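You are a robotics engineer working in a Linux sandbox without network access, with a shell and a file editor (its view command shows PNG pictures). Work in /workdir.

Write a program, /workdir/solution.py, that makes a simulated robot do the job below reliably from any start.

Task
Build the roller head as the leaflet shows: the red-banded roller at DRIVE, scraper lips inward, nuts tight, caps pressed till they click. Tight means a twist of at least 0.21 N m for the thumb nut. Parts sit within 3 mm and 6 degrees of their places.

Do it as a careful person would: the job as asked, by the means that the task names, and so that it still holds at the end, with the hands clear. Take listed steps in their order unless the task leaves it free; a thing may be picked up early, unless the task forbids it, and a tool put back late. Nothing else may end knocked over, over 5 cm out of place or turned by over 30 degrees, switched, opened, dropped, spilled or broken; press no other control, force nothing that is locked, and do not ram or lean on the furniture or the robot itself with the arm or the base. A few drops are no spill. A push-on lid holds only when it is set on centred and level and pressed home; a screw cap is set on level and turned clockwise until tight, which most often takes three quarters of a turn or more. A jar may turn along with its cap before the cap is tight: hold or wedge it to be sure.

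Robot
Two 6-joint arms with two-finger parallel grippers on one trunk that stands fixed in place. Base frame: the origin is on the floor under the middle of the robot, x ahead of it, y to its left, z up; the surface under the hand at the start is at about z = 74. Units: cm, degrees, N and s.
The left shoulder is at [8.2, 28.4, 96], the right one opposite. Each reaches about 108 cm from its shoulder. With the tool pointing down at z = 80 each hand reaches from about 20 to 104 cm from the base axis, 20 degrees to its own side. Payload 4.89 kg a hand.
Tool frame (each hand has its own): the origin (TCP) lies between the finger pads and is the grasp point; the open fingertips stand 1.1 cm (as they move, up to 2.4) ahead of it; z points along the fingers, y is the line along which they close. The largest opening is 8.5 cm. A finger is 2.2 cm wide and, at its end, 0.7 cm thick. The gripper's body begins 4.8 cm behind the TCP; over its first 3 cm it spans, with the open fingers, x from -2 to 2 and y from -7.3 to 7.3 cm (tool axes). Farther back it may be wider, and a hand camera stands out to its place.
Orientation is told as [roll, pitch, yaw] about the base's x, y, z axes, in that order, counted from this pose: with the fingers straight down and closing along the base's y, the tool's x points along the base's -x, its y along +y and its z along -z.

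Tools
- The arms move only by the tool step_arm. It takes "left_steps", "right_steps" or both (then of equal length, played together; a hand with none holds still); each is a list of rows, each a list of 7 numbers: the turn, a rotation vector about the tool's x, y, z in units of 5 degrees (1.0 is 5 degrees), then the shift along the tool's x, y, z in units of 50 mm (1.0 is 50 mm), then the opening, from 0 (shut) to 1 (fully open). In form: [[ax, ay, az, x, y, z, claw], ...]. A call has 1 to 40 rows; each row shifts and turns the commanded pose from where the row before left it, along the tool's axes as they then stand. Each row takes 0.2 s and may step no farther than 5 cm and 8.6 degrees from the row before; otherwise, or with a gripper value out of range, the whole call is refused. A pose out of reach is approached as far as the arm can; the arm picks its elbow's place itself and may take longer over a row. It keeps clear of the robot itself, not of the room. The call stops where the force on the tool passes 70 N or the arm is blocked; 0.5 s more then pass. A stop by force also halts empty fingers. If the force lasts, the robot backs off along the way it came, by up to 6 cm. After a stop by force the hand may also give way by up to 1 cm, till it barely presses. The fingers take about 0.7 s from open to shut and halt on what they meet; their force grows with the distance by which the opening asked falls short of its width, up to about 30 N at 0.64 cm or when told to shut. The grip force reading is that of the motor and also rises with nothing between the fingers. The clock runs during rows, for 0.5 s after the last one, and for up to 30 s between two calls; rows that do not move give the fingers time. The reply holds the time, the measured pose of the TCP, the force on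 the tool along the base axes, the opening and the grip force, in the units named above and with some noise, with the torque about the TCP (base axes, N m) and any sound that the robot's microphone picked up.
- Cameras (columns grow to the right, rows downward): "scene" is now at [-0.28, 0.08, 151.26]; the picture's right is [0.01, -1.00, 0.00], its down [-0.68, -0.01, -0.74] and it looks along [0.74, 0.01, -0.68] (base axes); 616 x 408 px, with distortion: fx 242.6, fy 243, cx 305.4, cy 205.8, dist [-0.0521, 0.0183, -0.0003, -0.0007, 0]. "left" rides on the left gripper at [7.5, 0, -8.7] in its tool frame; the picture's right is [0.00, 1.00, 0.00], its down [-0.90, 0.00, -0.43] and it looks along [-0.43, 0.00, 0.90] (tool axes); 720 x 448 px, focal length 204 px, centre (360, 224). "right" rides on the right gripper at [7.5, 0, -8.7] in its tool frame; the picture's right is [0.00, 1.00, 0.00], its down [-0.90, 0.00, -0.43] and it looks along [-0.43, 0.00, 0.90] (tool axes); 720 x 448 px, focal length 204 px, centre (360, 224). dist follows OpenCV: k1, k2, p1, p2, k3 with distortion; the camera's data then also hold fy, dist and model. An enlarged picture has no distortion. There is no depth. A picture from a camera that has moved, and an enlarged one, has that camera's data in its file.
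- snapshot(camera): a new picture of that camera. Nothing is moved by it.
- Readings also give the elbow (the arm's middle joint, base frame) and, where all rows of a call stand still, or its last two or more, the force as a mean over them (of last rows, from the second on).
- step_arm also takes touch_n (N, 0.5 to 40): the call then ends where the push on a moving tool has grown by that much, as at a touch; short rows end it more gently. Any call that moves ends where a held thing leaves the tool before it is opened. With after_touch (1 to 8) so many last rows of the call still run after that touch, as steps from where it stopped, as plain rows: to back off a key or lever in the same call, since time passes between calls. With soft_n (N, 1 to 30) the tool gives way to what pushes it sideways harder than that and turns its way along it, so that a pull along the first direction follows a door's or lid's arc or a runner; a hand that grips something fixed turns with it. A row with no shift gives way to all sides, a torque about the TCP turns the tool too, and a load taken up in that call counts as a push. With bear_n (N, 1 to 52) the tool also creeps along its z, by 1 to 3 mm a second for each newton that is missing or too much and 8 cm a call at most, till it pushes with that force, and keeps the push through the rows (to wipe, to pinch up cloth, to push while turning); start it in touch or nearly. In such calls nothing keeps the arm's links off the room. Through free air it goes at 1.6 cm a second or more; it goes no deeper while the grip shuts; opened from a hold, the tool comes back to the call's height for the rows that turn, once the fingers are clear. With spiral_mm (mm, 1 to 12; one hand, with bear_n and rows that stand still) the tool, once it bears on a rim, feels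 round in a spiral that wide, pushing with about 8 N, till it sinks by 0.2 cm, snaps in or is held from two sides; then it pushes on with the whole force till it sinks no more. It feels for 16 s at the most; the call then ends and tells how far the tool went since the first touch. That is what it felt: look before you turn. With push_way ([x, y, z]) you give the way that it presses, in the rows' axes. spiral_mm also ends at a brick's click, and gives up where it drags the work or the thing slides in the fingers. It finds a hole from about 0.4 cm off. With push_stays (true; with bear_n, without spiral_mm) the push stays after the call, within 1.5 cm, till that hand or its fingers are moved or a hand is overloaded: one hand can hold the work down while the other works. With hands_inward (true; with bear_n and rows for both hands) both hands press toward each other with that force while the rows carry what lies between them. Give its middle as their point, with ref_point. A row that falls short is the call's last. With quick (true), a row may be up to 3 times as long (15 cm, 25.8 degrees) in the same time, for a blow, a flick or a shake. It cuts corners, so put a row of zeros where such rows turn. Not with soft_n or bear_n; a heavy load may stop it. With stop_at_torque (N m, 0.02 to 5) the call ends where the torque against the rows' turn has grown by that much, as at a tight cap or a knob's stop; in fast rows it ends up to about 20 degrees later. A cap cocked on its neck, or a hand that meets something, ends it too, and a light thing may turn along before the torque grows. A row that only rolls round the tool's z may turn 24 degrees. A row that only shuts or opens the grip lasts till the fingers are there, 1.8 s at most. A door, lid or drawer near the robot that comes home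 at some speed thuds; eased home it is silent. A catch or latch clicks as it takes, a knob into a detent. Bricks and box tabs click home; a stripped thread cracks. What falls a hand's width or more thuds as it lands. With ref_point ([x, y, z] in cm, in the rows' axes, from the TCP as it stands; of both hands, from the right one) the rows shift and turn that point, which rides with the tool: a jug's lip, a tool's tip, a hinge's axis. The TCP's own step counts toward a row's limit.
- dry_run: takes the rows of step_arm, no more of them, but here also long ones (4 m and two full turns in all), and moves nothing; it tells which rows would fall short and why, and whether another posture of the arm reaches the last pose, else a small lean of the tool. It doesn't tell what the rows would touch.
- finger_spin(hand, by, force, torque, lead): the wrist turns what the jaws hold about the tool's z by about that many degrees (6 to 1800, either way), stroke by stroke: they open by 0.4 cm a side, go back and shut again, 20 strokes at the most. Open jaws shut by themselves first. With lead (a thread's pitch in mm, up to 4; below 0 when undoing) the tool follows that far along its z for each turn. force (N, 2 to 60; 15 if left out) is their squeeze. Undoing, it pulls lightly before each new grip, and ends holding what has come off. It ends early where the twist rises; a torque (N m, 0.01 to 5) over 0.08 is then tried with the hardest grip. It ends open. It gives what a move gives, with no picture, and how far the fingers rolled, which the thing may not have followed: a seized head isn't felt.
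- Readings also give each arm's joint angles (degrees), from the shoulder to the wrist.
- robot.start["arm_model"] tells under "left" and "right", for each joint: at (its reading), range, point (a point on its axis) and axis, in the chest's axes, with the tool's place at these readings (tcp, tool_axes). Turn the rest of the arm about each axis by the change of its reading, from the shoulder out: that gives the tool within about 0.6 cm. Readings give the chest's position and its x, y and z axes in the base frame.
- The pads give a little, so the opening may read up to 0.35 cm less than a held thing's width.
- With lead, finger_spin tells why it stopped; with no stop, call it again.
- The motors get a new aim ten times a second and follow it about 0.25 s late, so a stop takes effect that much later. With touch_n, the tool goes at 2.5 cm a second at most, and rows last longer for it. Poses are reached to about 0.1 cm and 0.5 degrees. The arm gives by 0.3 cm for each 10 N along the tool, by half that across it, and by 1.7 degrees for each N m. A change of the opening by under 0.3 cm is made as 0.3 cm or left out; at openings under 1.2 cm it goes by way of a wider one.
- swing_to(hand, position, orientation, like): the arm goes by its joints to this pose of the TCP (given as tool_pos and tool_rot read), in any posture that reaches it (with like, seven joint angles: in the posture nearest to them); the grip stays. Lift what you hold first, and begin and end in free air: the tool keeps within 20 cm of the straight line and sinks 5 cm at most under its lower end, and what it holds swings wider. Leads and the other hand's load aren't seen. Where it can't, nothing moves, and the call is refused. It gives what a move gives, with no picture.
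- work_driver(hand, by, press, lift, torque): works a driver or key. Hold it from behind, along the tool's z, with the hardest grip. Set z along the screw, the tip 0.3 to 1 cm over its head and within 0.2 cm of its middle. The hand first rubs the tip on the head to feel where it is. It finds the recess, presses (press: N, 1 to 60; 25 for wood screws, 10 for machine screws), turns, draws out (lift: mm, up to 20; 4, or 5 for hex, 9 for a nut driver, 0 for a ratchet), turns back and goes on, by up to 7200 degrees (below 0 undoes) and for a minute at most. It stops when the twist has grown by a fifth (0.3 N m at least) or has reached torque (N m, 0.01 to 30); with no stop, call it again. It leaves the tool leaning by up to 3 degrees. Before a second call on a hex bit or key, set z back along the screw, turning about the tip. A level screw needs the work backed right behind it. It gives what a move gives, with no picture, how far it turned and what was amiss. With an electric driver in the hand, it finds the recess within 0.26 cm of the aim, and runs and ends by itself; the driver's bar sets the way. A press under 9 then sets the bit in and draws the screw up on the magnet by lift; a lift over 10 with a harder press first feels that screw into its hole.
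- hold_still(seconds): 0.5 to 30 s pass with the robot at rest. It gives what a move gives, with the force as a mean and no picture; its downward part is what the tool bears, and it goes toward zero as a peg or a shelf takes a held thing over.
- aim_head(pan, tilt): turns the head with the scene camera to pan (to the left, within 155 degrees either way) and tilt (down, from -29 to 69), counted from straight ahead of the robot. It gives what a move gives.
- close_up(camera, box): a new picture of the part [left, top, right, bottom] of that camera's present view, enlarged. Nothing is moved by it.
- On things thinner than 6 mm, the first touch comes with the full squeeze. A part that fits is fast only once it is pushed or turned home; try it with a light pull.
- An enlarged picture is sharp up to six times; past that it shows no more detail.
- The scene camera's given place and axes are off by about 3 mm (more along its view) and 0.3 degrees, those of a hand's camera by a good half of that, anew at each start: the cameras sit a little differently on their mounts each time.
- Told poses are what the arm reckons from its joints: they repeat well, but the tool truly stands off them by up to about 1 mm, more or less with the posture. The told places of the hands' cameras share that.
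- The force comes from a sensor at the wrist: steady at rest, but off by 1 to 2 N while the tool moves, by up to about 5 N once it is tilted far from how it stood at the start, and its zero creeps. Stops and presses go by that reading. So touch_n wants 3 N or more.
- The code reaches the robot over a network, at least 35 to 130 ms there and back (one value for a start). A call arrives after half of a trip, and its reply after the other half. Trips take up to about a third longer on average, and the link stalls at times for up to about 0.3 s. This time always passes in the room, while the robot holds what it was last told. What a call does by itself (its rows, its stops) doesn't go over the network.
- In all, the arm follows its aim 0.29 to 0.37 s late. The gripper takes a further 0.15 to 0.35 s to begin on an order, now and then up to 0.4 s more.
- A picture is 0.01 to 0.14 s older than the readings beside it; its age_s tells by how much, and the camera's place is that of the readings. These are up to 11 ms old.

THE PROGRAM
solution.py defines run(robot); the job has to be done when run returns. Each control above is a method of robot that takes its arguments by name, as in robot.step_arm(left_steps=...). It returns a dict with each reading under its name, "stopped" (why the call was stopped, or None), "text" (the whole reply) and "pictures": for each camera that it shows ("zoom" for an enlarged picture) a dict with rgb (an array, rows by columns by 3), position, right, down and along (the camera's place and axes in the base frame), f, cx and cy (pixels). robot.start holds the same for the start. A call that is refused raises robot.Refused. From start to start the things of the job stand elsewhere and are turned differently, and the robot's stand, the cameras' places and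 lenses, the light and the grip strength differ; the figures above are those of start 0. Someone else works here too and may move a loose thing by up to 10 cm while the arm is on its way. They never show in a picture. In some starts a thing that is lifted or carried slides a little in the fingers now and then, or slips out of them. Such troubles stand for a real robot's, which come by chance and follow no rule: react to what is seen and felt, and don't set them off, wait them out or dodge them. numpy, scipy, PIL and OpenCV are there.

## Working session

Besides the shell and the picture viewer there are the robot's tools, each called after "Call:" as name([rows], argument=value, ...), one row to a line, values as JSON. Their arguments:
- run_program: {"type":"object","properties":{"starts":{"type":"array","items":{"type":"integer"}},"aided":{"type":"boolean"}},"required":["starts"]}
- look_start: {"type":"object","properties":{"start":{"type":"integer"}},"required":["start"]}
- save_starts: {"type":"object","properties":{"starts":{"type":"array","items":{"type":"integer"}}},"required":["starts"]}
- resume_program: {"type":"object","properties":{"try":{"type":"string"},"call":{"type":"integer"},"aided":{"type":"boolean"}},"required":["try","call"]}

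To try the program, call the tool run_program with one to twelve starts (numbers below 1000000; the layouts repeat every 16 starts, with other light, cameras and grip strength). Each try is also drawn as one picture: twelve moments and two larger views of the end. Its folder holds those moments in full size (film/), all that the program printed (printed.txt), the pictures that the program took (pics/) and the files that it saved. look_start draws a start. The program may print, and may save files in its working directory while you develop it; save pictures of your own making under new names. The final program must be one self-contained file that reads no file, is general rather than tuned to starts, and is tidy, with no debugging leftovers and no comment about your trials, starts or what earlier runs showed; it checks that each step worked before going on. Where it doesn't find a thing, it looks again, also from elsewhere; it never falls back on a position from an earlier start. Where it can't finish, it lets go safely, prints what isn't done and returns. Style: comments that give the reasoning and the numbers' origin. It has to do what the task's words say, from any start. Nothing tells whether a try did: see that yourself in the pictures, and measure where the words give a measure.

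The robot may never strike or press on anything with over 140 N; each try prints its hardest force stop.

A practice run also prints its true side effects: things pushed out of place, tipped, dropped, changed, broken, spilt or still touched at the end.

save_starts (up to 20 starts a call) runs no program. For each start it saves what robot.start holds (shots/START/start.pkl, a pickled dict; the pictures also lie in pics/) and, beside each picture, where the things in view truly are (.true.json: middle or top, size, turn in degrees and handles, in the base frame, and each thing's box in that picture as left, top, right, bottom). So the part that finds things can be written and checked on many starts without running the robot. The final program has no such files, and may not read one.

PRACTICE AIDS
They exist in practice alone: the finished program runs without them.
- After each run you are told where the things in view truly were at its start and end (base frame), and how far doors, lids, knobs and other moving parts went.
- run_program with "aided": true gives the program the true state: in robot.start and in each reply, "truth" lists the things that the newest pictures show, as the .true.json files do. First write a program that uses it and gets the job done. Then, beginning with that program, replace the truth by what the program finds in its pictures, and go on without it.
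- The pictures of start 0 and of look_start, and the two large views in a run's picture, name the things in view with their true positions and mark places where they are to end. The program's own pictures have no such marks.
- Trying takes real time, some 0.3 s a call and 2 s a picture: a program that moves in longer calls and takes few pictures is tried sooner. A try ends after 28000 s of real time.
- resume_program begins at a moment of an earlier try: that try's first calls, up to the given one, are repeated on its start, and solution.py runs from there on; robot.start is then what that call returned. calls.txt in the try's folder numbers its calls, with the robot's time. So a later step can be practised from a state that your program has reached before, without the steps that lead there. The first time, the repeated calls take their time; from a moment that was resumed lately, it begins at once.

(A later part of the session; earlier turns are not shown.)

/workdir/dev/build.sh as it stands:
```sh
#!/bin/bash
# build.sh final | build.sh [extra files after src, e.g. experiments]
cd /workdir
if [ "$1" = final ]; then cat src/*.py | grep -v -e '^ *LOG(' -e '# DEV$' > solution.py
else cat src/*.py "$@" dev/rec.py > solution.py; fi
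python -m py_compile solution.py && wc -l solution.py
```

Call:
run_program(starts=[0,6,14], aided=true)

```text
start 0: the program ran to its end; ended at 244 s after 102 calls; force stops 0; side effects: none; picture: runs/025_start0/film.png
truly, at the start (base frame, cm): roller head frame middle [83.6, 3.6, 81.3], turned -92.0 degrees; bronze bush middle [74.9, 47.8, 74.9], turned -94.0 degrees; bronze bush middle [76.9, 16.8, 74.9], turned -173.0 degrees; bronze bush middle [78.1, 38.8, 75.7], turned 80.0 degrees; bronze bush middle [69.4, 28.9, 74.9], turned -98.0 degrees; idle roller middle [90.1, 44.8, 82.3], turned 27.0 degrees; roller scraper middle [84.2, 39.6, 79.6], turned -90.0 degrees; nylon gear middle [70.9, 4.6, 74.7], turned 125.0 degrees; drive roller middle [101.7, 35.9, 82.2], turned 124.0 degrees; roller scraper middle [83.8, 34.2, 79.6], turned 28.0 degrees; nylon gear middle [85.2, -25.8, 75.5], turned -80.0 degrees; bearing plate middle [93.7, -24.5, 76.3], turned -90.0 degrees; chain sprocket middle [83.8, -44.3, 74.7], turned 35.0 degrees; thumb nut middle [78.7, -14.6, 75.6], turned -32.0 degrees; green shaft cap middle [68.8, -24.3, 74.7], turned 66.0 degrees; thumb nut middle [75.5, -5.0, 74.8], turned 2.0 degrees
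truly, at the end (base frame, cm): roller head frame middle [83.6, 3.6, 81.3], turned -92.0 degrees; bronze bush middle [74.9, 47.8, 74.9], turned -94.0 degrees; bronze bush middle [76.9, 16.8, 74.9], turned -173.0 degrees; bronze bush middle [78.1, 38.8, 75.7], turned 80.0 degrees; bronze bush middle [67.9, 23.4, 74.9], turned -104.0 degrees; idle roller middle [90.1, 44.8, 82.3], turned 27.0 degrees; roller scraper middle [84.2, 39.6, 79.6], turned -90.0 degrees; nylon gear middle [70.5, 9.6, 74.7], turned 125.0 degrees; drive roller middle [101.7, 35.9, 82.2], turned 124.0 degrees; roller scraper middle [83.8, 34.2, 79.6], turned 28.0 degrees; nylon gear middle [85.2, -25.8, 75.5], turned -80.0 degrees; bearing plate middle [93.7, -24.5, 76.3], turned -90.0 degrees; chain sprocket middle [78.9, -47.5, 74.7], turned 41.0 degrees; thumb nut middle [78.7, -14.6, 75.6], turned -32.0 degrees; green shaft cap middle [68.9, -19.5, 74.7], turned 66.0 degrees; thumb nut middle [73.3, -0.3, 74.8], turned -12.0 degrees
bush push meant [-0.  -4.8  0. ] got [-1.5 -5.5 -0.1] 0
gear top meant [-0.4  4.9  0. ] got [-0.4  4.9  0. ] 0
nut push meant [-2.4  4.2  0. ] got [-2.1  4.7  0.1] 0
red cap top meant [-4.9 -0.   0. ] got [-4.9 -0.   0. ] 0
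sprocket push meant [-3.9 -2.8  0. ] got [-4.9 -3.2  0. ] 0
green cap top meant [0.  4.8 0. ] got [0.1 4.8 0.1] 0

start 6: the program ran to its end; ended at 254 s after 110 calls; force stops 0; side effects: none; picture: runs/025_start6/film.png
truly, at the start (base frame, cm): roller head frame middle [90.1, -8.2, 81.3], turned -59.0 degrees; bronze bush middle [98.0, 38.4, 74.9], turned 14.0 degrees; bronze bush middle [110.3, 30.4, 74.9], turned -48.0 degrees; bronze bush middle [69.1, 12.1, 74.9], turned 22.0 degrees; bronze bush middle [70.5, 19.9, 74.9], turned 93.0 degrees; idle roller middle [94.2, 29.0, 82.5], turned -90.0 degrees; roller scraper middle [82.6, 36.4, 79.6], turned 59.0 degrees; nylon gear middle [74.9, 2.9, 74.7], turned -130.0 degrees; drive roller middle [103.6, 25.8, 82.2], turned -93.0 degrees; roller scraper middle [84.2, 18.6, 79.6], turned -90.0 degrees; nylon gear middle [84.7, -31.5, 75.5], turned 33.0 degrees; bearing plate middle [93.7, -34.5, 76.3], turned -90.0 degrees; chain sprocket middle [86.7, -49.7, 74.7], turned 90.0 degrees; thumb nut middle [74.7, -8.7, 74.8], turned 98.0 degrees; green shaft cap middle [76.3, -37.2, 75.5], turned -169.0 degrees; thumb nut middle [76.9, -28.1, 75.6], turned -48.0 degrees
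truly, at the end (base frame, cm): roller head frame middle [90.1, -8.2, 81.3], turned -59.0 degrees; bronze bush middle [98.0, 38.4, 74.9], turned 14.0 degrees; bronze bush middle [110.3, 30.4, 74.9], turned -48.0 degrees; bronze bush middle [70.1, 6.2, 74.9], turned 22.0 degrees; bronze bush middle [70.5, 19.9, 74.9], turned 93.0 degrees; idle roller middle [94.2, 29.0, 82.5], turned -90.0 degrees; roller scraper middle [82.6, 36.4, 79.6], turned 59.0 degrees; nylon gear middle [71.8, -0.9, 74.7], turned -130.0 degrees; drive roller middle [103.6, 25.8, 82.2], turned -93.0 degrees; roller scraper middle [84.2, 18.6, 79.6], turned -90.0 degrees; nylon gear middle [84.7, -31.5, 75.5], turned 33.0 degrees; bearing plate middle [93.7, -34.5, 76.3], turned -90.0 degrees; chain sprocket middle [82.0, -51.0, 74.7], turned 90.0 degrees; thumb nut middle [69.4, -11.2, 74.8], turned 80.0 degrees; green shaft cap middle [71.3, -33.8, 74.9], turned -97.0 degrees; thumb nut middle [76.9, -28.1, 75.6], turned -48.0 degrees
bush push meant [ 0.9 -4.7  0. ] got [ 0.9 -5.8 -0. ] 0
gear top meant [-3.2 -3.8  0. ] got [-3.2 -3.8  0. ] 0
nut push meant [-4.2 -2.4  0. ] got [-5.3 -2.6 -0. ] 0
red cap top meant [ 0.  -4.9  0. ] got [-0.1 -4.6  0.3] 0
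sprocket push meant [-4.2 -2.4  0. ] got [-4.7 -1.3 -0. ] 0
green cap top meant [-4.2  2.4  0. ] got [-4.9  3.4 -0.7] 86

start 14: the program ran to its end; ended at 202 s after 91 calls; force stops 0; side effects: none; picture: runs/025_start14/film.png
truly, at the start (base frame, cm): roller head frame middle [81.6, -0.6, 81.3], turned -178.0 degrees; bronze bush middle [90.7, 37.3, 74.9], turned -160.0 degrees; bronze bush middle [81.6, 37.8, 74.9], turned -76.0 degrees; bronze bush middle [77.2, -13.5, 74.9], turned -155.0 degrees; bronze bush middle [96.2, -9.6, 74.9], turned 62.0 degrees; idle roller middle [102.6, 28.3, 81.5], turned -75.0 degrees; roller scraper middle [81.1, 30.3, 79.6], turned -103.0 degrees; nylon gear middle [79.0, -55.0, 74.7], turned -127.0 degrees; drive roller middle [89.3, 11.7, 83.0], turned 109.0 degrees; roller scraper middle [85.4, 18.9, 79.6], turned -81.0 degrees; nylon gear middle [83.7, -35.0, 75.5], turned -90.0 degrees; bearing plate middle [93.7, -34.5, 76.3], turned -90.0 degrees; chain sprocket middle [91.5, -17.2, 74.7], turned 159.0 degrees; thumb nut middle [68.7, -9.1, 74.8], turned -118.0 degrees; green shaft cap middle [70.9, -38.0, 74.9], turned 55.0 degrees; thumb nut middle [68.0, -33.8, 74.8], turned 66.0 degrees
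truly, at the end (base frame, cm): roller head frame middle [81.6, -0.6, 81.3], turned -178.0 degrees; bronze bush middle [90.7, 37.3, 74.9], turned -160.0 degrees; bronze bush middle [81.6, 37.8, 74.9], turned -76.0 degrees; bronze bush middle [71.9, -16.1, 74.9], turned -169.0 degrees; bronze bush middle [96.2, -9.6, 74.9], turned 62.0 degrees; idle roller middle [102.6, 28.3, 81.5], turned -75.0 degrees; roller scraper middle [81.1, 30.3, 79.6], turned -103.0 degrees; nylon gear middle [84.0, -55.6, 74.7], turned -127.0 degrees; drive roller middle [89.3, 11.7, 83.0], turned 109.0 degrees; roller scraper middle [85.4, 18.9, 79.6], turned -81.0 degrees; nylon gear middle [83.7, -35.0, 75.5], turned -90.0 degrees; bearing plate middle [93.7, -34.5, 76.3], turned -90.0 degrees; chain sprocket middle [87.0, -15.7, 74.7], turned 153.0 degrees; thumb nut middle [68.7, -9.1, 74.8], turned -118.0 degrees; green shaft cap middle [70.6, -38.5, 74.9], turned -101.0 degrees; thumb nut middle [68.0, -33.8, 74.8], turned 66.0 degrees
bush push meant [-4.2 -2.4  0. ] got [-5.3 -2.5 -0. ] 0
gear top meant [ 5.  -0.6  0. ] got [ 5.  -0.6  0. ] 0
nut no way to get at the nut
red cap top meant [-4.3 -2.5  0. ] got [-4.4 -2.7 -0.6] 90
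sprocket push meant [-4.5  1.8  0. ] got [-4.5  1.6 -0. ] 0
green cap top meant [-0.5 -4.8  0. ] got [-0.2 -0.5 -0.2] 86
```

```bash
cd /workdir; cat src/a_geom.py src/b_kin.py src/c_shape.py; sed -n 1,60p src/e_view.py
```

```text
import contextlib
import copy
import functools
import itertools
import re

import cv2
import numpy as np
from scipy.spatial.transform import Rotation

# ---------------------------------------------------------------------------
# Poses: 4 x 4 matrices in cm, angles in degrees
# ---------------------------------------------------------------------------

X, Y, Z = np.eye(3)
HANDS = ("left", "right")
DOWN = np.diag([-1.0, 1.0, -1.0, 1.0])  # the tool's axes at roll, pitch, yaw 0


def unit(v):
    v = np.asarray(v, float)
    return v / np.maximum(np.linalg.norm(v, axis=-1, keepdims=True), 1e-12)


def shift(*v):
    pose = np.eye(4)
    pose[:3, 3] = v[0] if len(v) == 1 else v
    return pose


def turn(axis, degrees=None):
    """A turn about the origin: axis and angle, or one rotation vector in degrees."""
    vector = np.asarray(axis, float) if degrees is None else unit(axis) * degrees
    pose = np.eye(4)
    pose[:3, :3] = cv2.Rodrigues(np.radians(vector))[0]
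    return pose


def turn_about(point, axis, degrees=None):
    return shift(point) @ turn(axis, degrees) @ shift(-np.asarray(point))


def turn_onto(a, b):
    """The shortest turn that takes direction a to direction b."""
    a, b = unit(a), unit(b)
    axis = np.cross(a, b)
    if np.linalg.norm(axis) < 1e-9:
        axis = np.cross(a, X if abs(a[0]) < 0.9 else Y)
    return turn(axis, angle_between(a, b))


def inverse(pose):
    """A true inverse: with a mere transpose, rounding errors would treble at each correction of a pose."""
    return np.linalg.inv(pose)


def apply(pose, points):
    return np.asarray(points, float) @ pose[:3, :3].T + pose[:3, 3]


def placed(pose, position):
    out = pose.copy()
    out[:3, 3] = position
    return out


def turn_vector(pose):
    return np.degrees(Rotation.from_matrix(pose[:3, :3]).as_rotvec())


def angle_between(a, b):
    return np.degrees(np.arccos(np.clip(unit(a) @ unit(b), -1, 1)))


def bearing(v):
    return np.degrees(np.arctan2(v[1], v[0]))


def wrap(angle, period=360.0):
    return (angle + period / 2) % period - period / 2


def gap(a, b):
    """Distance and angle between two poses."""
    return np.linalg.norm(a[:3, 3] - b[:3, 3]), np.linalg.norm(turn_vector(inverse(a) @ b))


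def between(a, b, step=4.5, swing=8.0):
    """Evenly spaced poses after a, up to and with b."""
    distance, angle = gap(a, b)
    count = int(max(1, np.ceil(distance / step - 1e-6), np.ceil(angle / swing - 1e-6)))
    vector = turn_vector(inverse(a) @ b)
    return [placed(a @ turn(vector * k), a[:3, 3] + k * (b[:3, 3] - a[:3, 3]))
            for k in np.arange(1, count + 1) / count]


def filled(way):
    """The poses of a way, with more between them, at most 1.5 cm apart."""
    return np.array([way[0]] + [pose for pair in zip(way, way[1:]) for pose in between(*pair, 1.5)])


def circle(count):
    angles = 2 * np.pi * np.arange(count) / count
    return np.stack([np.cos(angles), np.sin(angles), 0 * angles], 1)


# ---------------------------------------------------------------------------
# Arm kinematics
# ---------------------------------------------------------------------------

class Linkage:
    """Closed-form kinematics of one arm, with the lengths read from the robot's arm model.

    Joint 1 swings a vertical plane, joints 2 to 4 bend in it, 5 and 6 aim and roll the tool.
    """

    def __init__(self, hand, start):
        model = start["arm_model"][hand]
        points = np.array(model["point"]) + start["chest position"]
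        tcp = np.array(model["tcp"]) + start["chest position"]
        across = unit(model["axis"][1])
        self.side = 1.0 if hand == "left" else -1.0
        self.base = points[0]

        def in_plane(a, b):
            return np.linalg.norm(np.cross(b - a, across))

        self.upper = in_plane(points[1], points[3])
        self.fore = in_plane(points[3], points[4])
        self.offset = (points[5] - self.base) @ across
        self.wrist = np.linalg.norm(points[6] - points[5] - ((points[6] - points[5]) @ unit(
            model["axis"][6])) * unit(model["axis"][6]))
        self.tool = abs((tcp - points[5]) @ unit(model["axis"][6]))
        self.limits = np.array(model["range"])[[0, 1, 3, 4, 5, 6]]

    def joints(self, poses):
        """Joint angles for an array of tool poses; nan where the arm is too short."""
        poses = np.asarray(poses)
        along, closing = poses[..., :3, 2], poses[..., :3, 1]
        centre = poses[..., :3, 3] - self.tool * along - self.base
        with np.errstate(invalid="ignore"):
            swing = np.arctan2(centre[..., 1], centre[..., 0]) - np.arcsin(
                self.offset / np.hypot(centre[..., 0], centre[..., 1]))
            out = np.stack([np.cos(swing), np.sin(swing), 0 * swing], -1)
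            across = np.cross(Z, out)
            fifth = unit(np.cross(along, across))
            wrist = centre - self.wrist * fifth
            r, h = (wrist * out).sum(-1), wrist[..., 2]
            elbow = np.arccos((r * r + h * h - self.upper ** 2 - self.fore ** 2)
                              / (2 * self.upper * self.fore))
        lift = np.arctan2(r, h) - np.arctan2(self.fore * np.sin(elbow),
                                             self.upper + self.fore * np.cos(elbow))
        pitch = lift + elbow + np.arctan2(fifth[..., 2], (fifth * out).sum(-1))
        yaw = np.arccos(np.clip(-self.side * (along * across).sum(-1), -1, 1))
        roll = np.arctan2((closing * fifth).sum(-1), (closing * np.cross(fifth, along)).sum(-1))
        return np.degrees(np.stack([-self.side * swing, lift, elbow, pitch, yaw,
                                    -self.side * roll], -1))

    def frames(self, joints):
        """Tool poses, and the elbow and the three wrist points, for an array of joint angles."""
        swing, lift, elbow, pitch, yaw, roll = np.moveaxis(np.radians(joints), -1, 0)[..., None]
        swing, roll = -self.side * swing, -self.side * roll
        out = np.cos(swing) * X + np.sin(swing) * Y
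        across = np.cross(Z, out)
        knee = self.base + self.upper * (np.sin(lift) * out + np.cos(lift) * Z)
        first = knee + self.fore * (np.sin(lift + elbow) * out + np.cos(lift + elbow) * Z)
        second = first + self.offset * across
        rise = pitch - lift - elbow
        fifth = np.cos(rise) * out + np.sin(rise) * Z
        third = second + self.wrist * fifth
        along = np.sin(yaw) * np.cross(across, fifth) - self.side * np.cos(yaw) * across
        closing = np.sin(roll) * fifth + np.cos(roll) * np.cross(fifth, along)
        poses = np.zeros(along.shape[:-1] + (4, 4))
        poses[..., :3, :] = np.stack([np.cross(closing, along), closing, along,
                                      third + self.tool * along], -1)
        poses[..., 3, 3] = 1
        return poses, np.stack([knee, first, second, third], -2)

    def usable(self, joints):
        """Inside the limits, and clear of the stretched elbow and the aligned wrist."""
        inside = ((joints > self.limits[:, 0] + 4) & (joints < self.limits[:, 1] - 4)).all(-1)
        return inside & (joints[..., 2] > 14) & (abs(joints[..., 4] - 90) < 68)


# ---------------------------------------------------------------------------
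# Shapes: the edges that a camera sees, and the solids that hide or get in the way
# ---------------------------------------------------------------------------

class Drum:
    """A solid cylinder along z."""

    def __init__(self, radius, low, high, x=0.0, y=0.0):
        self.radius, self.low, self.high, self.at = radius, low, high, np.array([x, y])

    def side_distance(self, xy):
        return np.hypot(xy[..., 0] - self.at[0], xy[..., 1] - self.at[1]) - self.radius

    def side_span(self, xy, ray, skin):
        xy = xy - self.at
        a = np.maximum((ray * ray).sum(-1), 1e-12)
        b = (xy * ray).sum(-1) / a
        root = b * b - ((xy * xy).sum(-1) - (self.radius - skin) ** 2) / a
        half = np.sqrt(np.maximum(root, 0))
        return -b - half, np.where(root > 0, half - b, -np.inf)

    def outline(self):
        return self.at + self.radius * circle(16)[:, :2]


class Prism:
    """A convex outline, given counterclockwise, drawn out along z."""

    def __init__(self, corners, low, high):
        self.corners, self.low, self.high = np.array(corners, float), low, high
        sides = unit(np.roll(self.corners, -1, 0) - self.corners)
        self.normals = np.stack([sides[:, 1], -sides[:, 0]], 1)
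        self.reach = (self.normals * self.corners).sum(1)

    def side_distance(self, xy):
        beyond = xy @ self.normals.T - self.reach
        if len(self.reach) == 4:  # near enough for the corners of boxes
            outside = np.linalg.norm(np.maximum(beyond, 0), axis=-1)
            return np.where(outside > 0, outside, beyond.max(-1))
        return beyond.max(-1)

    def side_span(self, xy, ray, skin):
        rate = ray @ self.normals.T
        rate = np.where(abs(rate) < 1e-9, 1e-9, rate)
        at = (self.reach - skin - xy @ self.normals.T) / rate
        return np.where(rate < 0, at, -np.inf).max(-1), np.where(rate > 0, at, np.inf).min(-1)

    def outline(self):
        return self.corners


def rectangle(length, width, x=0.0, y=0.0):
    return np.array([[1, 1], [-1, 1], [-1, -1], [1, -1]]) * [length / 2, width / 2] + [x, y]


class Shape:
    """Edge samples and convex solids, both in the thing's own axes."""

    def __init__(self, spacing=0.12):
        self.spacing = spacing
        self.edges = np.zeros((0, 4, 3))  # point, tangent and the normals of the two faces
        self.limbs = []  # drums whose outline depends on the viewpoint
        self.bores = []  # circles at the foot of a hole's chamfer, with the height of its mouth
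        self.solids = []
        self.bulk = []  # solids that get in the way but hide little, such as a ring of teeth

    def _add(self, *columns):
        self.edges = np.concatenate([self.edges, np.stack(np.broadcast_arrays(*columns), 1)])

    def line(self, a, b, face, other=None):
        a, b = np.array(a, float), np.array(b, float)
        count = max(2, int(np.linalg.norm(b - a) / self.spacing))
        along = (np.arange(count)[:, None] + 0.7) / (count + 0.4)
        self._add(a + along * (b - a), unit(b - a), face, face if other is None else other)

    def ring(self, radius, z, facing, x=0.0, y=0.0, outer=False):
        """A circle on the face that looks up (facing 1), down (-1) or neither way (0)."""
        out = circle(max(12, int(2 * np.pi * radius / self.spacing)))
        face = facing * Z if facing else out
        self._add(radius * out + [x, y, z], np.cross(Z, out), face, out if outer else face)

    def bore(self, radius, z, facing, mouth):
        self.bores.append((radius, z, facing, mouth))

    def loop(self, corners, z, facing, outer=False):
        for a, b in zip(corners, np.roll(corners, -1, 0)):
            side = np.cross(unit([*(b - a), 0]), Z)
            self.line([*a, z], [*b, z], facing * Z, side if outer else None)

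    def drum(self, radius, low, high, x=0.0, y=0.0, bevel=(0, 0)):
        """A cylinder; bevel gives the chamfer at each end, or None where it joins a wider part."""
        ends = [low + (bevel[0] or 0), high - (bevel[1] or 0)]
        self.limbs.append(Drum(radius, *ends, x, y))
        self.solids.append(self.limbs[-1])
        for end, z, chamfer, facing in zip(ends, (low, high), bevel, (-1, 1)):
            self.ring(radius, end, 0 if chamfer is None else facing, x, y, outer=True)
            if chamfer:
                self.ring(radius - chamfer, z, facing, x, y)
                self.solids.append(Drum(radius - chamfer, min(z, end), max(z, end), x, y))

    def prism(self, corners, low, high, solid=True):
        self.loop(corners, low, -1, outer=True)
        self.loop(corners, high, 1, outer=True)
        sides = np.cross(unit(np.c_[np.roll(corners, -1, 0) - corners, 0 * corners[:, 0]]), Z)
        for corner, after, before in zip(corners, sides, np.roll(sides, 1, 0)):
            self.line([*corner, low], [*corner, high], after, before)
        if solid:
            self.solids.append(Prism(corners, low, high))

    def distance(self, points):
        """Signed distance from points to the nearest solid."""
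        best = np.full(points.shape[:-1], np.inf)
        for solid in self.solids + self.bulk:
            side = solid.side_distance(points[..., :2])
            end = np.maximum(solid.low - points[..., 2], points[..., 2] - solid.high)
            best = np.minimum(best, np.where((side > 0) & (end > 0), np.hypot(side, end),
                                             np.maximum(side, end)))
        return best

    def hides(self, points, eye, skin=0.025):
        """Which of the lines from points to eye pass through a solid."""
        ray = eye - points
        rise = np.where(abs(ray[:, 2]) < 1e-9, 1e-9, ray[:, 2])
        hidden = np.zeros(len(points), bool)
        for solid in self.solids:
            enter, leave = solid.side_span(points[:, :2], ray[:, :2], skin)
            low = (solid.low + skin - points[:, 2]) / rise
            high = (solid.high - skin - points[:, 2]) / rise
            hidden |= (np.maximum(np.maximum(enter, np.minimum(low, high)), 0)
                       < np.minimum(np.minimum(leave, np.maximum(low, high)), 1))
        return hidden

    def seen_from(self, eye):
        """Points and tangents of the edges that show from eye."""
        points, tangents, first, second = np.moveaxis(self.edges, 1, 0)
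        ray = unit(eye - points)
        facing = np.maximum((ray * first).sum(1), (ray * second).sum(1)) > 0.05
        points, tangents = [points[facing]], [tangents[facing]]
        for limb in self.limbs:
            away = eye[:2] - limb.at
            if np.linalg.norm(away) > 1.5 * limb.radius:
                heights = np.arange(limb.low + self.spacing / 2, limb.high, self.spacing)
                spread = np.arccos(limb.radius / np.linalg.norm(away))
                for angle in np.arctan2(away[1], away[0]) + np.array([-spread, spread]):
                    foot = [*(limb.at + limb.radius * np.array([np.cos(angle), np.sin(angle)])), 0]
                    points.append(foot + heights[:, None] * Z)
                    tangents.append(np.tile(Z, (len(heights), 1)))
        points, tangents = np.concatenate(points), np.concatenate(tangents)
        keep = ~self.hides(points, eye)
        points, tangents = [points[keep]], [tangents[keep]]
        for radius, z, facing, mouth in self.bores:
            if facing * unit(eye - mouth * Z)[2] > 0.72:  # the whole 45 degree chamfer shows
                out = circle(int(2 * np.pi * radius / self.spacing))
                points.append(radius * out + z * Z)
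                tangents.append(np.cross(Z, out))
        return np.concatenate(points), np.concatenate(tangents)

    def corners(self):
        """Points that span the solids."""
        return np.concatenate([np.c_[s.outline(), np.full(len(s.outline()), z)]
                               for s in self.solids + self.bulk for z in (s.low, s.high)])

    def skin(self, spacing=1.0):
        """Points all over the sides of the solids."""
        points = []
        for solid in self.solids + self.bulk:
            outline = solid.outline()
            rim = np.concatenate([np.linspace(a, b, int(np.linalg.norm(b - a) / spacing) + 1, False)
                                  for a, b in zip(outline, np.roll(outline, -1, 0))])
            for z in np.linspace(solid.low, solid.high, int((solid.high - solid.low) / spacing) + 2):
                points.append(np.c_[rim, np.full(len(rim), z)])
        points = np.concatenate(points)
        return points[np.unique(np.round(points / 0.4), axis=0, return_index=True)[1]]


class Group:
    """Shapes that move as one, each with its pose in the group's axes."""

    spacing = 0.15

    def __init__(self, members):
        self.members = members

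    def seen_from(self, eye):
        points, tangents = [], []
        for shape, pose in self.members:
            stride = max(1, round(self.spacing / shape.spacing))
            own = shape.seen_from(apply(inverse(pose), eye))
            points.append(apply(pose, own[0][::stride]))
            tangents.append(own[1][::stride] @ pose[:3, :3].T)
        points, tangents = np.concatenate(points), np.concatenate(tangents)
        for shape, pose in self.members:
            keep = ~shape.hides(apply(inverse(pose), points), apply(inverse(pose), eye))
            points, tangents = points[keep], tangents[keep]
        return points, tangents


# ---------------------------------------------------------------------------
# Pictures, and fitting a shape's edges to them
# ---------------------------------------------------------------------------

def sample(image, pixels):
    """Bilinear values at an array of pixel positions."""
    flat = np.asarray(pixels, np.float32).reshape(-1, 2)
    pad = -len(flat) % 256  # remap wants a map with short sides
    grid = np.concatenate([flat, np.zeros((pad, 2), np.float32)]).reshape(-1, 256, 2)
    values = cv2.remap(image, grid, None, cv2.INTER_LINEAR, borderMode=cv2.BORDER_REPLICATE)
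    return values.reshape(len(flat) + pad, -1)[:len(flat)].reshape(*np.shape(pixels)[:-1], -1)


class View:
    """An undistorted picture with its camera, and the (shape, pose) pairs that block its sight."""

    def __init__(self, rgb, pose, focal, centre, blockers=()):
        self.rgb, self.focal, self.centre = rgb, focal, np.array(centre, float)
        self.pose, self.blockers = pose, list(blockers)
        self.size = np.array(rgb.shape[1::-1])
        self._slopes = {}

    @property
    def eye(self):
        return self.pose[:3, 3]

    def project(self, points):
        local = (np.asarray(points, float) - self.eye) @ self.pose[:3, :3]
        return local[..., :2] / np.maximum(local[..., 2:], 0.5) * self.focal + self.centre

    def scale(self, point):
        """Pixels per cm at a point."""
        return self.focal / max((point - self.eye) @ self.pose[:3, 2], 0.5)

    def rays(self, pixels):
        flat = (np.asarray(pixels, float) - self.centre) / self.focal
        return np.concatenate([flat, np.ones_like(flat[..., :1])], -1) @ self.pose[:3, :3].T

    def at_height(self, pixels, z):
        rays = self.rays(pixels)
        return self.eye + rays * (z - self.eye[2]) / np.minimum(rays[..., 2:], -0.02)

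    def around(self, point, radius, scale=np.inf):
        """The piece that shows radius cm round a point, at no more than scale pixels per cm."""
        centre, half = self.project(point), 1.3 * radius * self.scale(point) + 8
        low = np.clip(centre - half, 0, self.size - 16).astype(int)
        high = np.clip(centre + half, low + 16, self.size).astype(int)
        rgb, shrink = self.rgb[low[1]:high[1], low[0]:high[0]], min(1, scale / self.scale(point))
        if shrink < 1:
            rgb = cv2.resize(rgb, None, fx=shrink, fy=shrink, interpolation=cv2.INTER_AREA)
        return View(rgb, self.pose, self.focal * shrink, (self.centre - low + 0.5) * shrink - 0.5,
                    self.blockers)

    def shows(self, points, margin=4):
        pixels = self.project(points)
        free = ((pixels > margin) & (pixels < self.size - margin)).all(-1)
        for shape, pose in self.blockers:
            back = inverse(pose)
            free[free] = ~shape.hides(apply(back, points[free]), apply(back, self.eye))
        return free
```

```bash
cd /workdir; dev/build.sh final; awk 'length>110' solution.py | wc -l; awk 'length>120' solution.py | wc -l; awk 'length>100' solution.py | wc -l; python -m pyflakes solution.py 2>&1 | head; which black ruff flake8 pylint yapf autopep8; python --version
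```

```text
2743 solution.py
58
18
158
python3.13: No module named pyflakes
Python 3.13.15which: no black in (/usr/local/sbin:/usr/local/bin:/usr/sbin:/usr/bin:/sbin:/bin)
which: no ruff in (/usr/local/sbin:/usr/local/bin:/usr/sbin:/usr/bin:/sbin:/bin)
which: no flake8 in (/usr/local/sbin:/usr/local/bin:/usr/sbin:/usr/bin:/sbin:/bin)
which: no pylint in (/usr/local/sbin:/usr/local/bin:/usr/sbin:/usr/bin:/sbin:/bin)
which: no yapf in (/usr/local/sbin:/usr/local/bin:/usr/sbin:/usr/bin:/sbin:/bin)
which: no autopep8 in (/usr/local/sbin:/usr/local/bin:/usr/sbin:/usr/bin:/sbin:/bin)
```

```bash
cd /workdir; for f in src/*.py; do awk -v f=$(basename $f .py) 'length>110 && !/^ *LOG\(/ && !/# DEV$/ {print f":"NR": "$0}' $f; done | cut -c1-60
```

```text
g_bench:141:             if thing not in without and (hull.m
h_arm:58:         return np.array(self.link.reply.get(f"{sel
h_arm:107:             thing.pose = shift((self.bench.floor(
i_head:33:             weight = cv2.warpAffine(np.outer(*map
j_find:100:         grounds = bench.all(*MATS) + (bench.ledg
j_find:131:             if top + rise < self.view.eye[2] and
j_find:170:         resting, leaning = stiffness([1.5, 1.5, 
j_find:223:             levels = {round(self.rested(kind, ki
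j_find:241:         pairs = [[seen for seen in (row[column] 
j_find:260:         in_reach = self.bench.inside(seen.middle
j_find:261:         return seen.score > 0.42 and seen.share 
j_find:279:                 other = self.best_at(kind, self.
j_find:280:                 seen = max(filter(None, (seen, o
j_find:295:             seen = self.best_at(whole.kind, self
k_eyes:55:             # The mounts are good to 0.15 cm (mor
k_eyes:76:         arm = self.approach(apply(bench.frame.pos
k_eyes:101:         blockers = [thing for thing in self.benc
k_eyes:110:             for pose, cost, room in zip(poses[us
k_eyes:175:         """Searches with the hand cameras: behin
l_plan:33:     lines = np.array([[(x, y, z) for z in np.lins
l_plan:41:     for spot, facing, lean in itertools.product(s
l_plan:42:         upright, base = shift(*spot[:2], 0) @ tur
l_plan:47:         covered = ((abs(x) < PAD - 0.1) & (z < ed
l_plan:48:         costs = cost + 8 * np.maximum(0.85 - cove
l_plan:51:         reaches = (carried(inverse(upright) @ pos
l_plan:55:                 if (kind.shape.distance(balls[:, 
l_plan:75:         return (holds_on(kind, 5.75, (0, 1.0), [0
l_plan:110:         self.tools = np.tile(pose @ kind.same, (
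l_plan:116:         joints = arm.linkage.joints([tools, self
l_plan:119:         limits = 3 * (ramp(joints[..., 2], 42, 1
l_plan:147:                 bounds[index] += crowding(self.a
l_plan:161:             openings = np.repeat([hold.opening] 
l_plan:163:             costs = self.strain[index, some] + c
l_plan:176:         self.costs = extra + np.array([hold.cost
l_plan:190:             here, column = self.start.best(index
l_plan:241:         balls = np.array([[*pose[:2, 3], pose[2,
l_plan:242:         poses = np.array(poses)[bench.gaps(balls
l_plan:244:         measures = (np.maximum(left, right), lef
l_plan:250:         terms = (seat.rise, seat.drops, seat.twi
l_plan:265:         tools = np.array([turn_about(pose[:3, 3]
l_plan:279:         return [(arm.origin, 0)] + [(pose, cost)
l_plan:312:             if rooms.min() >= min(0, rooms[0] - 
l_plan:329:                          for cost, arm, tool in 
l_plan:372:         return cheapest([Move(*pair) for spin in
l_plan:386:         ends = {(thing, seat): self.berths(thing
l_plan:388:         best = cheapest([Move(*pair, extra[thing
l_plan:391:             detour, cost = self.detour(thing, st
l_plan:413:                 ways.append((min(move.least for 
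m_seats:14:         self.drops = {SCRAPER: (0, 2.6), PLATE: 
n_work:44:         if distance > 1 or angle > 6 or arm.gaps(
n_work:74:                        for x, z, swing in itertoo
n_work:75:             guesses = [Fit(thing.kind.shape, gues
n_work:77:             rival = max((Fit(thing.kind.shape, gu
n_work:126:         mouth = apply(seat.pose(), np.concatenat
n_work:130:         if self.eyes.measure(bench.assembly(), [
n_work:164:             thing.pose = following(thing.kind, l
n_work:240:         if fit.score < 0.35 or np.linalg.norm(of
n_work:340:             nut.pose = shift(self.GIVE / 2 * (he
```

```bash
cd /workdir; export OPENBLAS_NUM_THREADS=1; cp -r src dev/src_c8; cat dev/dry.py | head -50; (time python dev/dry.py 0 1 12 13 14 > dev/dry_before.txt) 2>&1 | grep real; cut -c1-250 dev/dry_before.txt | tail -12
```

```text
# kinematic dry run of the whole job on the stored benches: dry.py N...
exec(open('dev/env.py').read())
import types, traceback as _tb
V=os.environ.get('V')
def CHECKPOINT(f): pass
EV=[]
def LOG(*a):
    if V and (V=='2' or a[0] in('MOVE','TROUBLE','STROKES')): print(*a)
    if a[0] in('MOVE','TROUBLE','STROKES'): EV.append(a)
class Fake:
    class Refused(Exception): pass
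    def __init__(s,start): s.start=start; s.r={k:v for k,v in start.items() if k!='pictures'}; s.p={h:tool_pose(start,h) for h in HANDS}; s.width=0; s.slow=0; s.minroom=9
    def aim_head(s,**k): return s.r
    def snapshot(s,**k): return s.start
    def step_arm(s,**k):
        r=dict(s.r); r['stopped']=None; r.pop('heard',None)
        for h in HANDS:
            for row in k.get(h+'_steps',()):
                row=np.array(row)
                if np.linalg.norm(row[:3])*5>8.6 or np.linalg.norm(row[3:6])>1: raise s.Refused('far')
                s.p[h]=s.p[h]@placed(turn(row[:3]*5),row[3:6]*5); r[h+'_opening']=row[6]*8.5 if row[6] else s.width; r['t']+=.2
                if np.isnan(F.arms[HANDS.index(h)].linkage.joints(s.p[h])).any(): print('UNREACHABLE',s.p[h][:3,3])
            r[h+'_tool_pos']=s.p[h][:3,3]; r[h+'_tool_rot']=Rotation.from_matrix((s.p[h]@DOWN)[:3,:3]).as_euler('xyz',degrees=True)
        if k.get('touch_n')==12: s.slow+=1
        if k.get('touch_n')==15 and s.width==0: r['heard']='snap'
        s.r=r; return r
Eyes.survey=lambda s:s.make_way()
def _gl(s,arm,p):
    for t in s.bench.things:
        if np.linalg.norm(t.middle-p)<8: t.inspected=True
Eyes.glance=_gl
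Eyes.measure=lambda s,t,*a,**k: types.SimpleNamespace(pose=t.pose,score=.8)
Arm.look=lambda *a,**k:None
_pick,_tight,_press,_low=Fitter.pick,Fitter.tighten,Fitter.press,Fitter.lower
def pick(s,m): s.link.robot.width=m.hold.width; return _pick(s,m)
def tight(s,seat):
    s.link.robot.width=2.8; s.TWIST=-1
    try: _tight(s,seat)
    except Trouble as t:
        if 'not tight' not in str(t): raise
    seat.done=True; seat.part.pose=seat.pose()
def press(s,seat): s.link.robot.width=0; _press(s,seat)
Fitter.pick,Fitter.tighten,Fitter.press=pick,tight,press
for n in map(int,sys.argv[1:]):
    b,_=loadbench(n); R=Fake(pickle.load(open(f'/workdir/shots/{n}/start.pkl','rb'))); F=Fitter(R); F.bench.things,F.bench.outline=b.things,b.outline; F.eyes.calibrated=True
    EV.clear(); t=time.time(); print('==',n,end=' '); F.build()
    print('   t%.0f cpu%.0f slow%d'%(R.r['t'],time.time()-t,R.slow),'troubles',sum(e[0]=='TROUBLE' for e in EV),[f'{e[1]}:{e[4]}{"" if e[3] else " relay"}' for e in EV if e[0]=='MOVE' and (e[4]>7 or not e[3])],[f'{e[2]:.0f}/{np.ptp(e[4])}' for e in EV if e[0]=='STROKES'])
real	2m5.778s
== 0 The roller head is built.
   t435 cpu20 slow5 troubles 0 [] ['0/240', '0/240']
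== 1 The roller head is built.
   t437 cpu48 slow4 troubles 0 ['idle roller:12.8 relay'] ['0/240', '10/152']
== 12 The roller head is built.
   t438 cpu15 slow3 troubles 0 ['scraper:6.5 relay'] ['0/240', '20/136']
== 13 The roller head is built.
   t511 cpu22 slow4 troubles 0 ['idle roller:1.6 relay', 'idle roller:7.8', 'plate:28.5 relay', 'bush:8.1 relay', 'gear:7.5'] ['0/240', '20/72']
== 14 The roller head is built.
   t470 cpu20 slow2 troubles 0 ['bush:10.8 relay', 'bush:5.5 relay', 'green cap:12.9'] ['0/240', '20/112']
```

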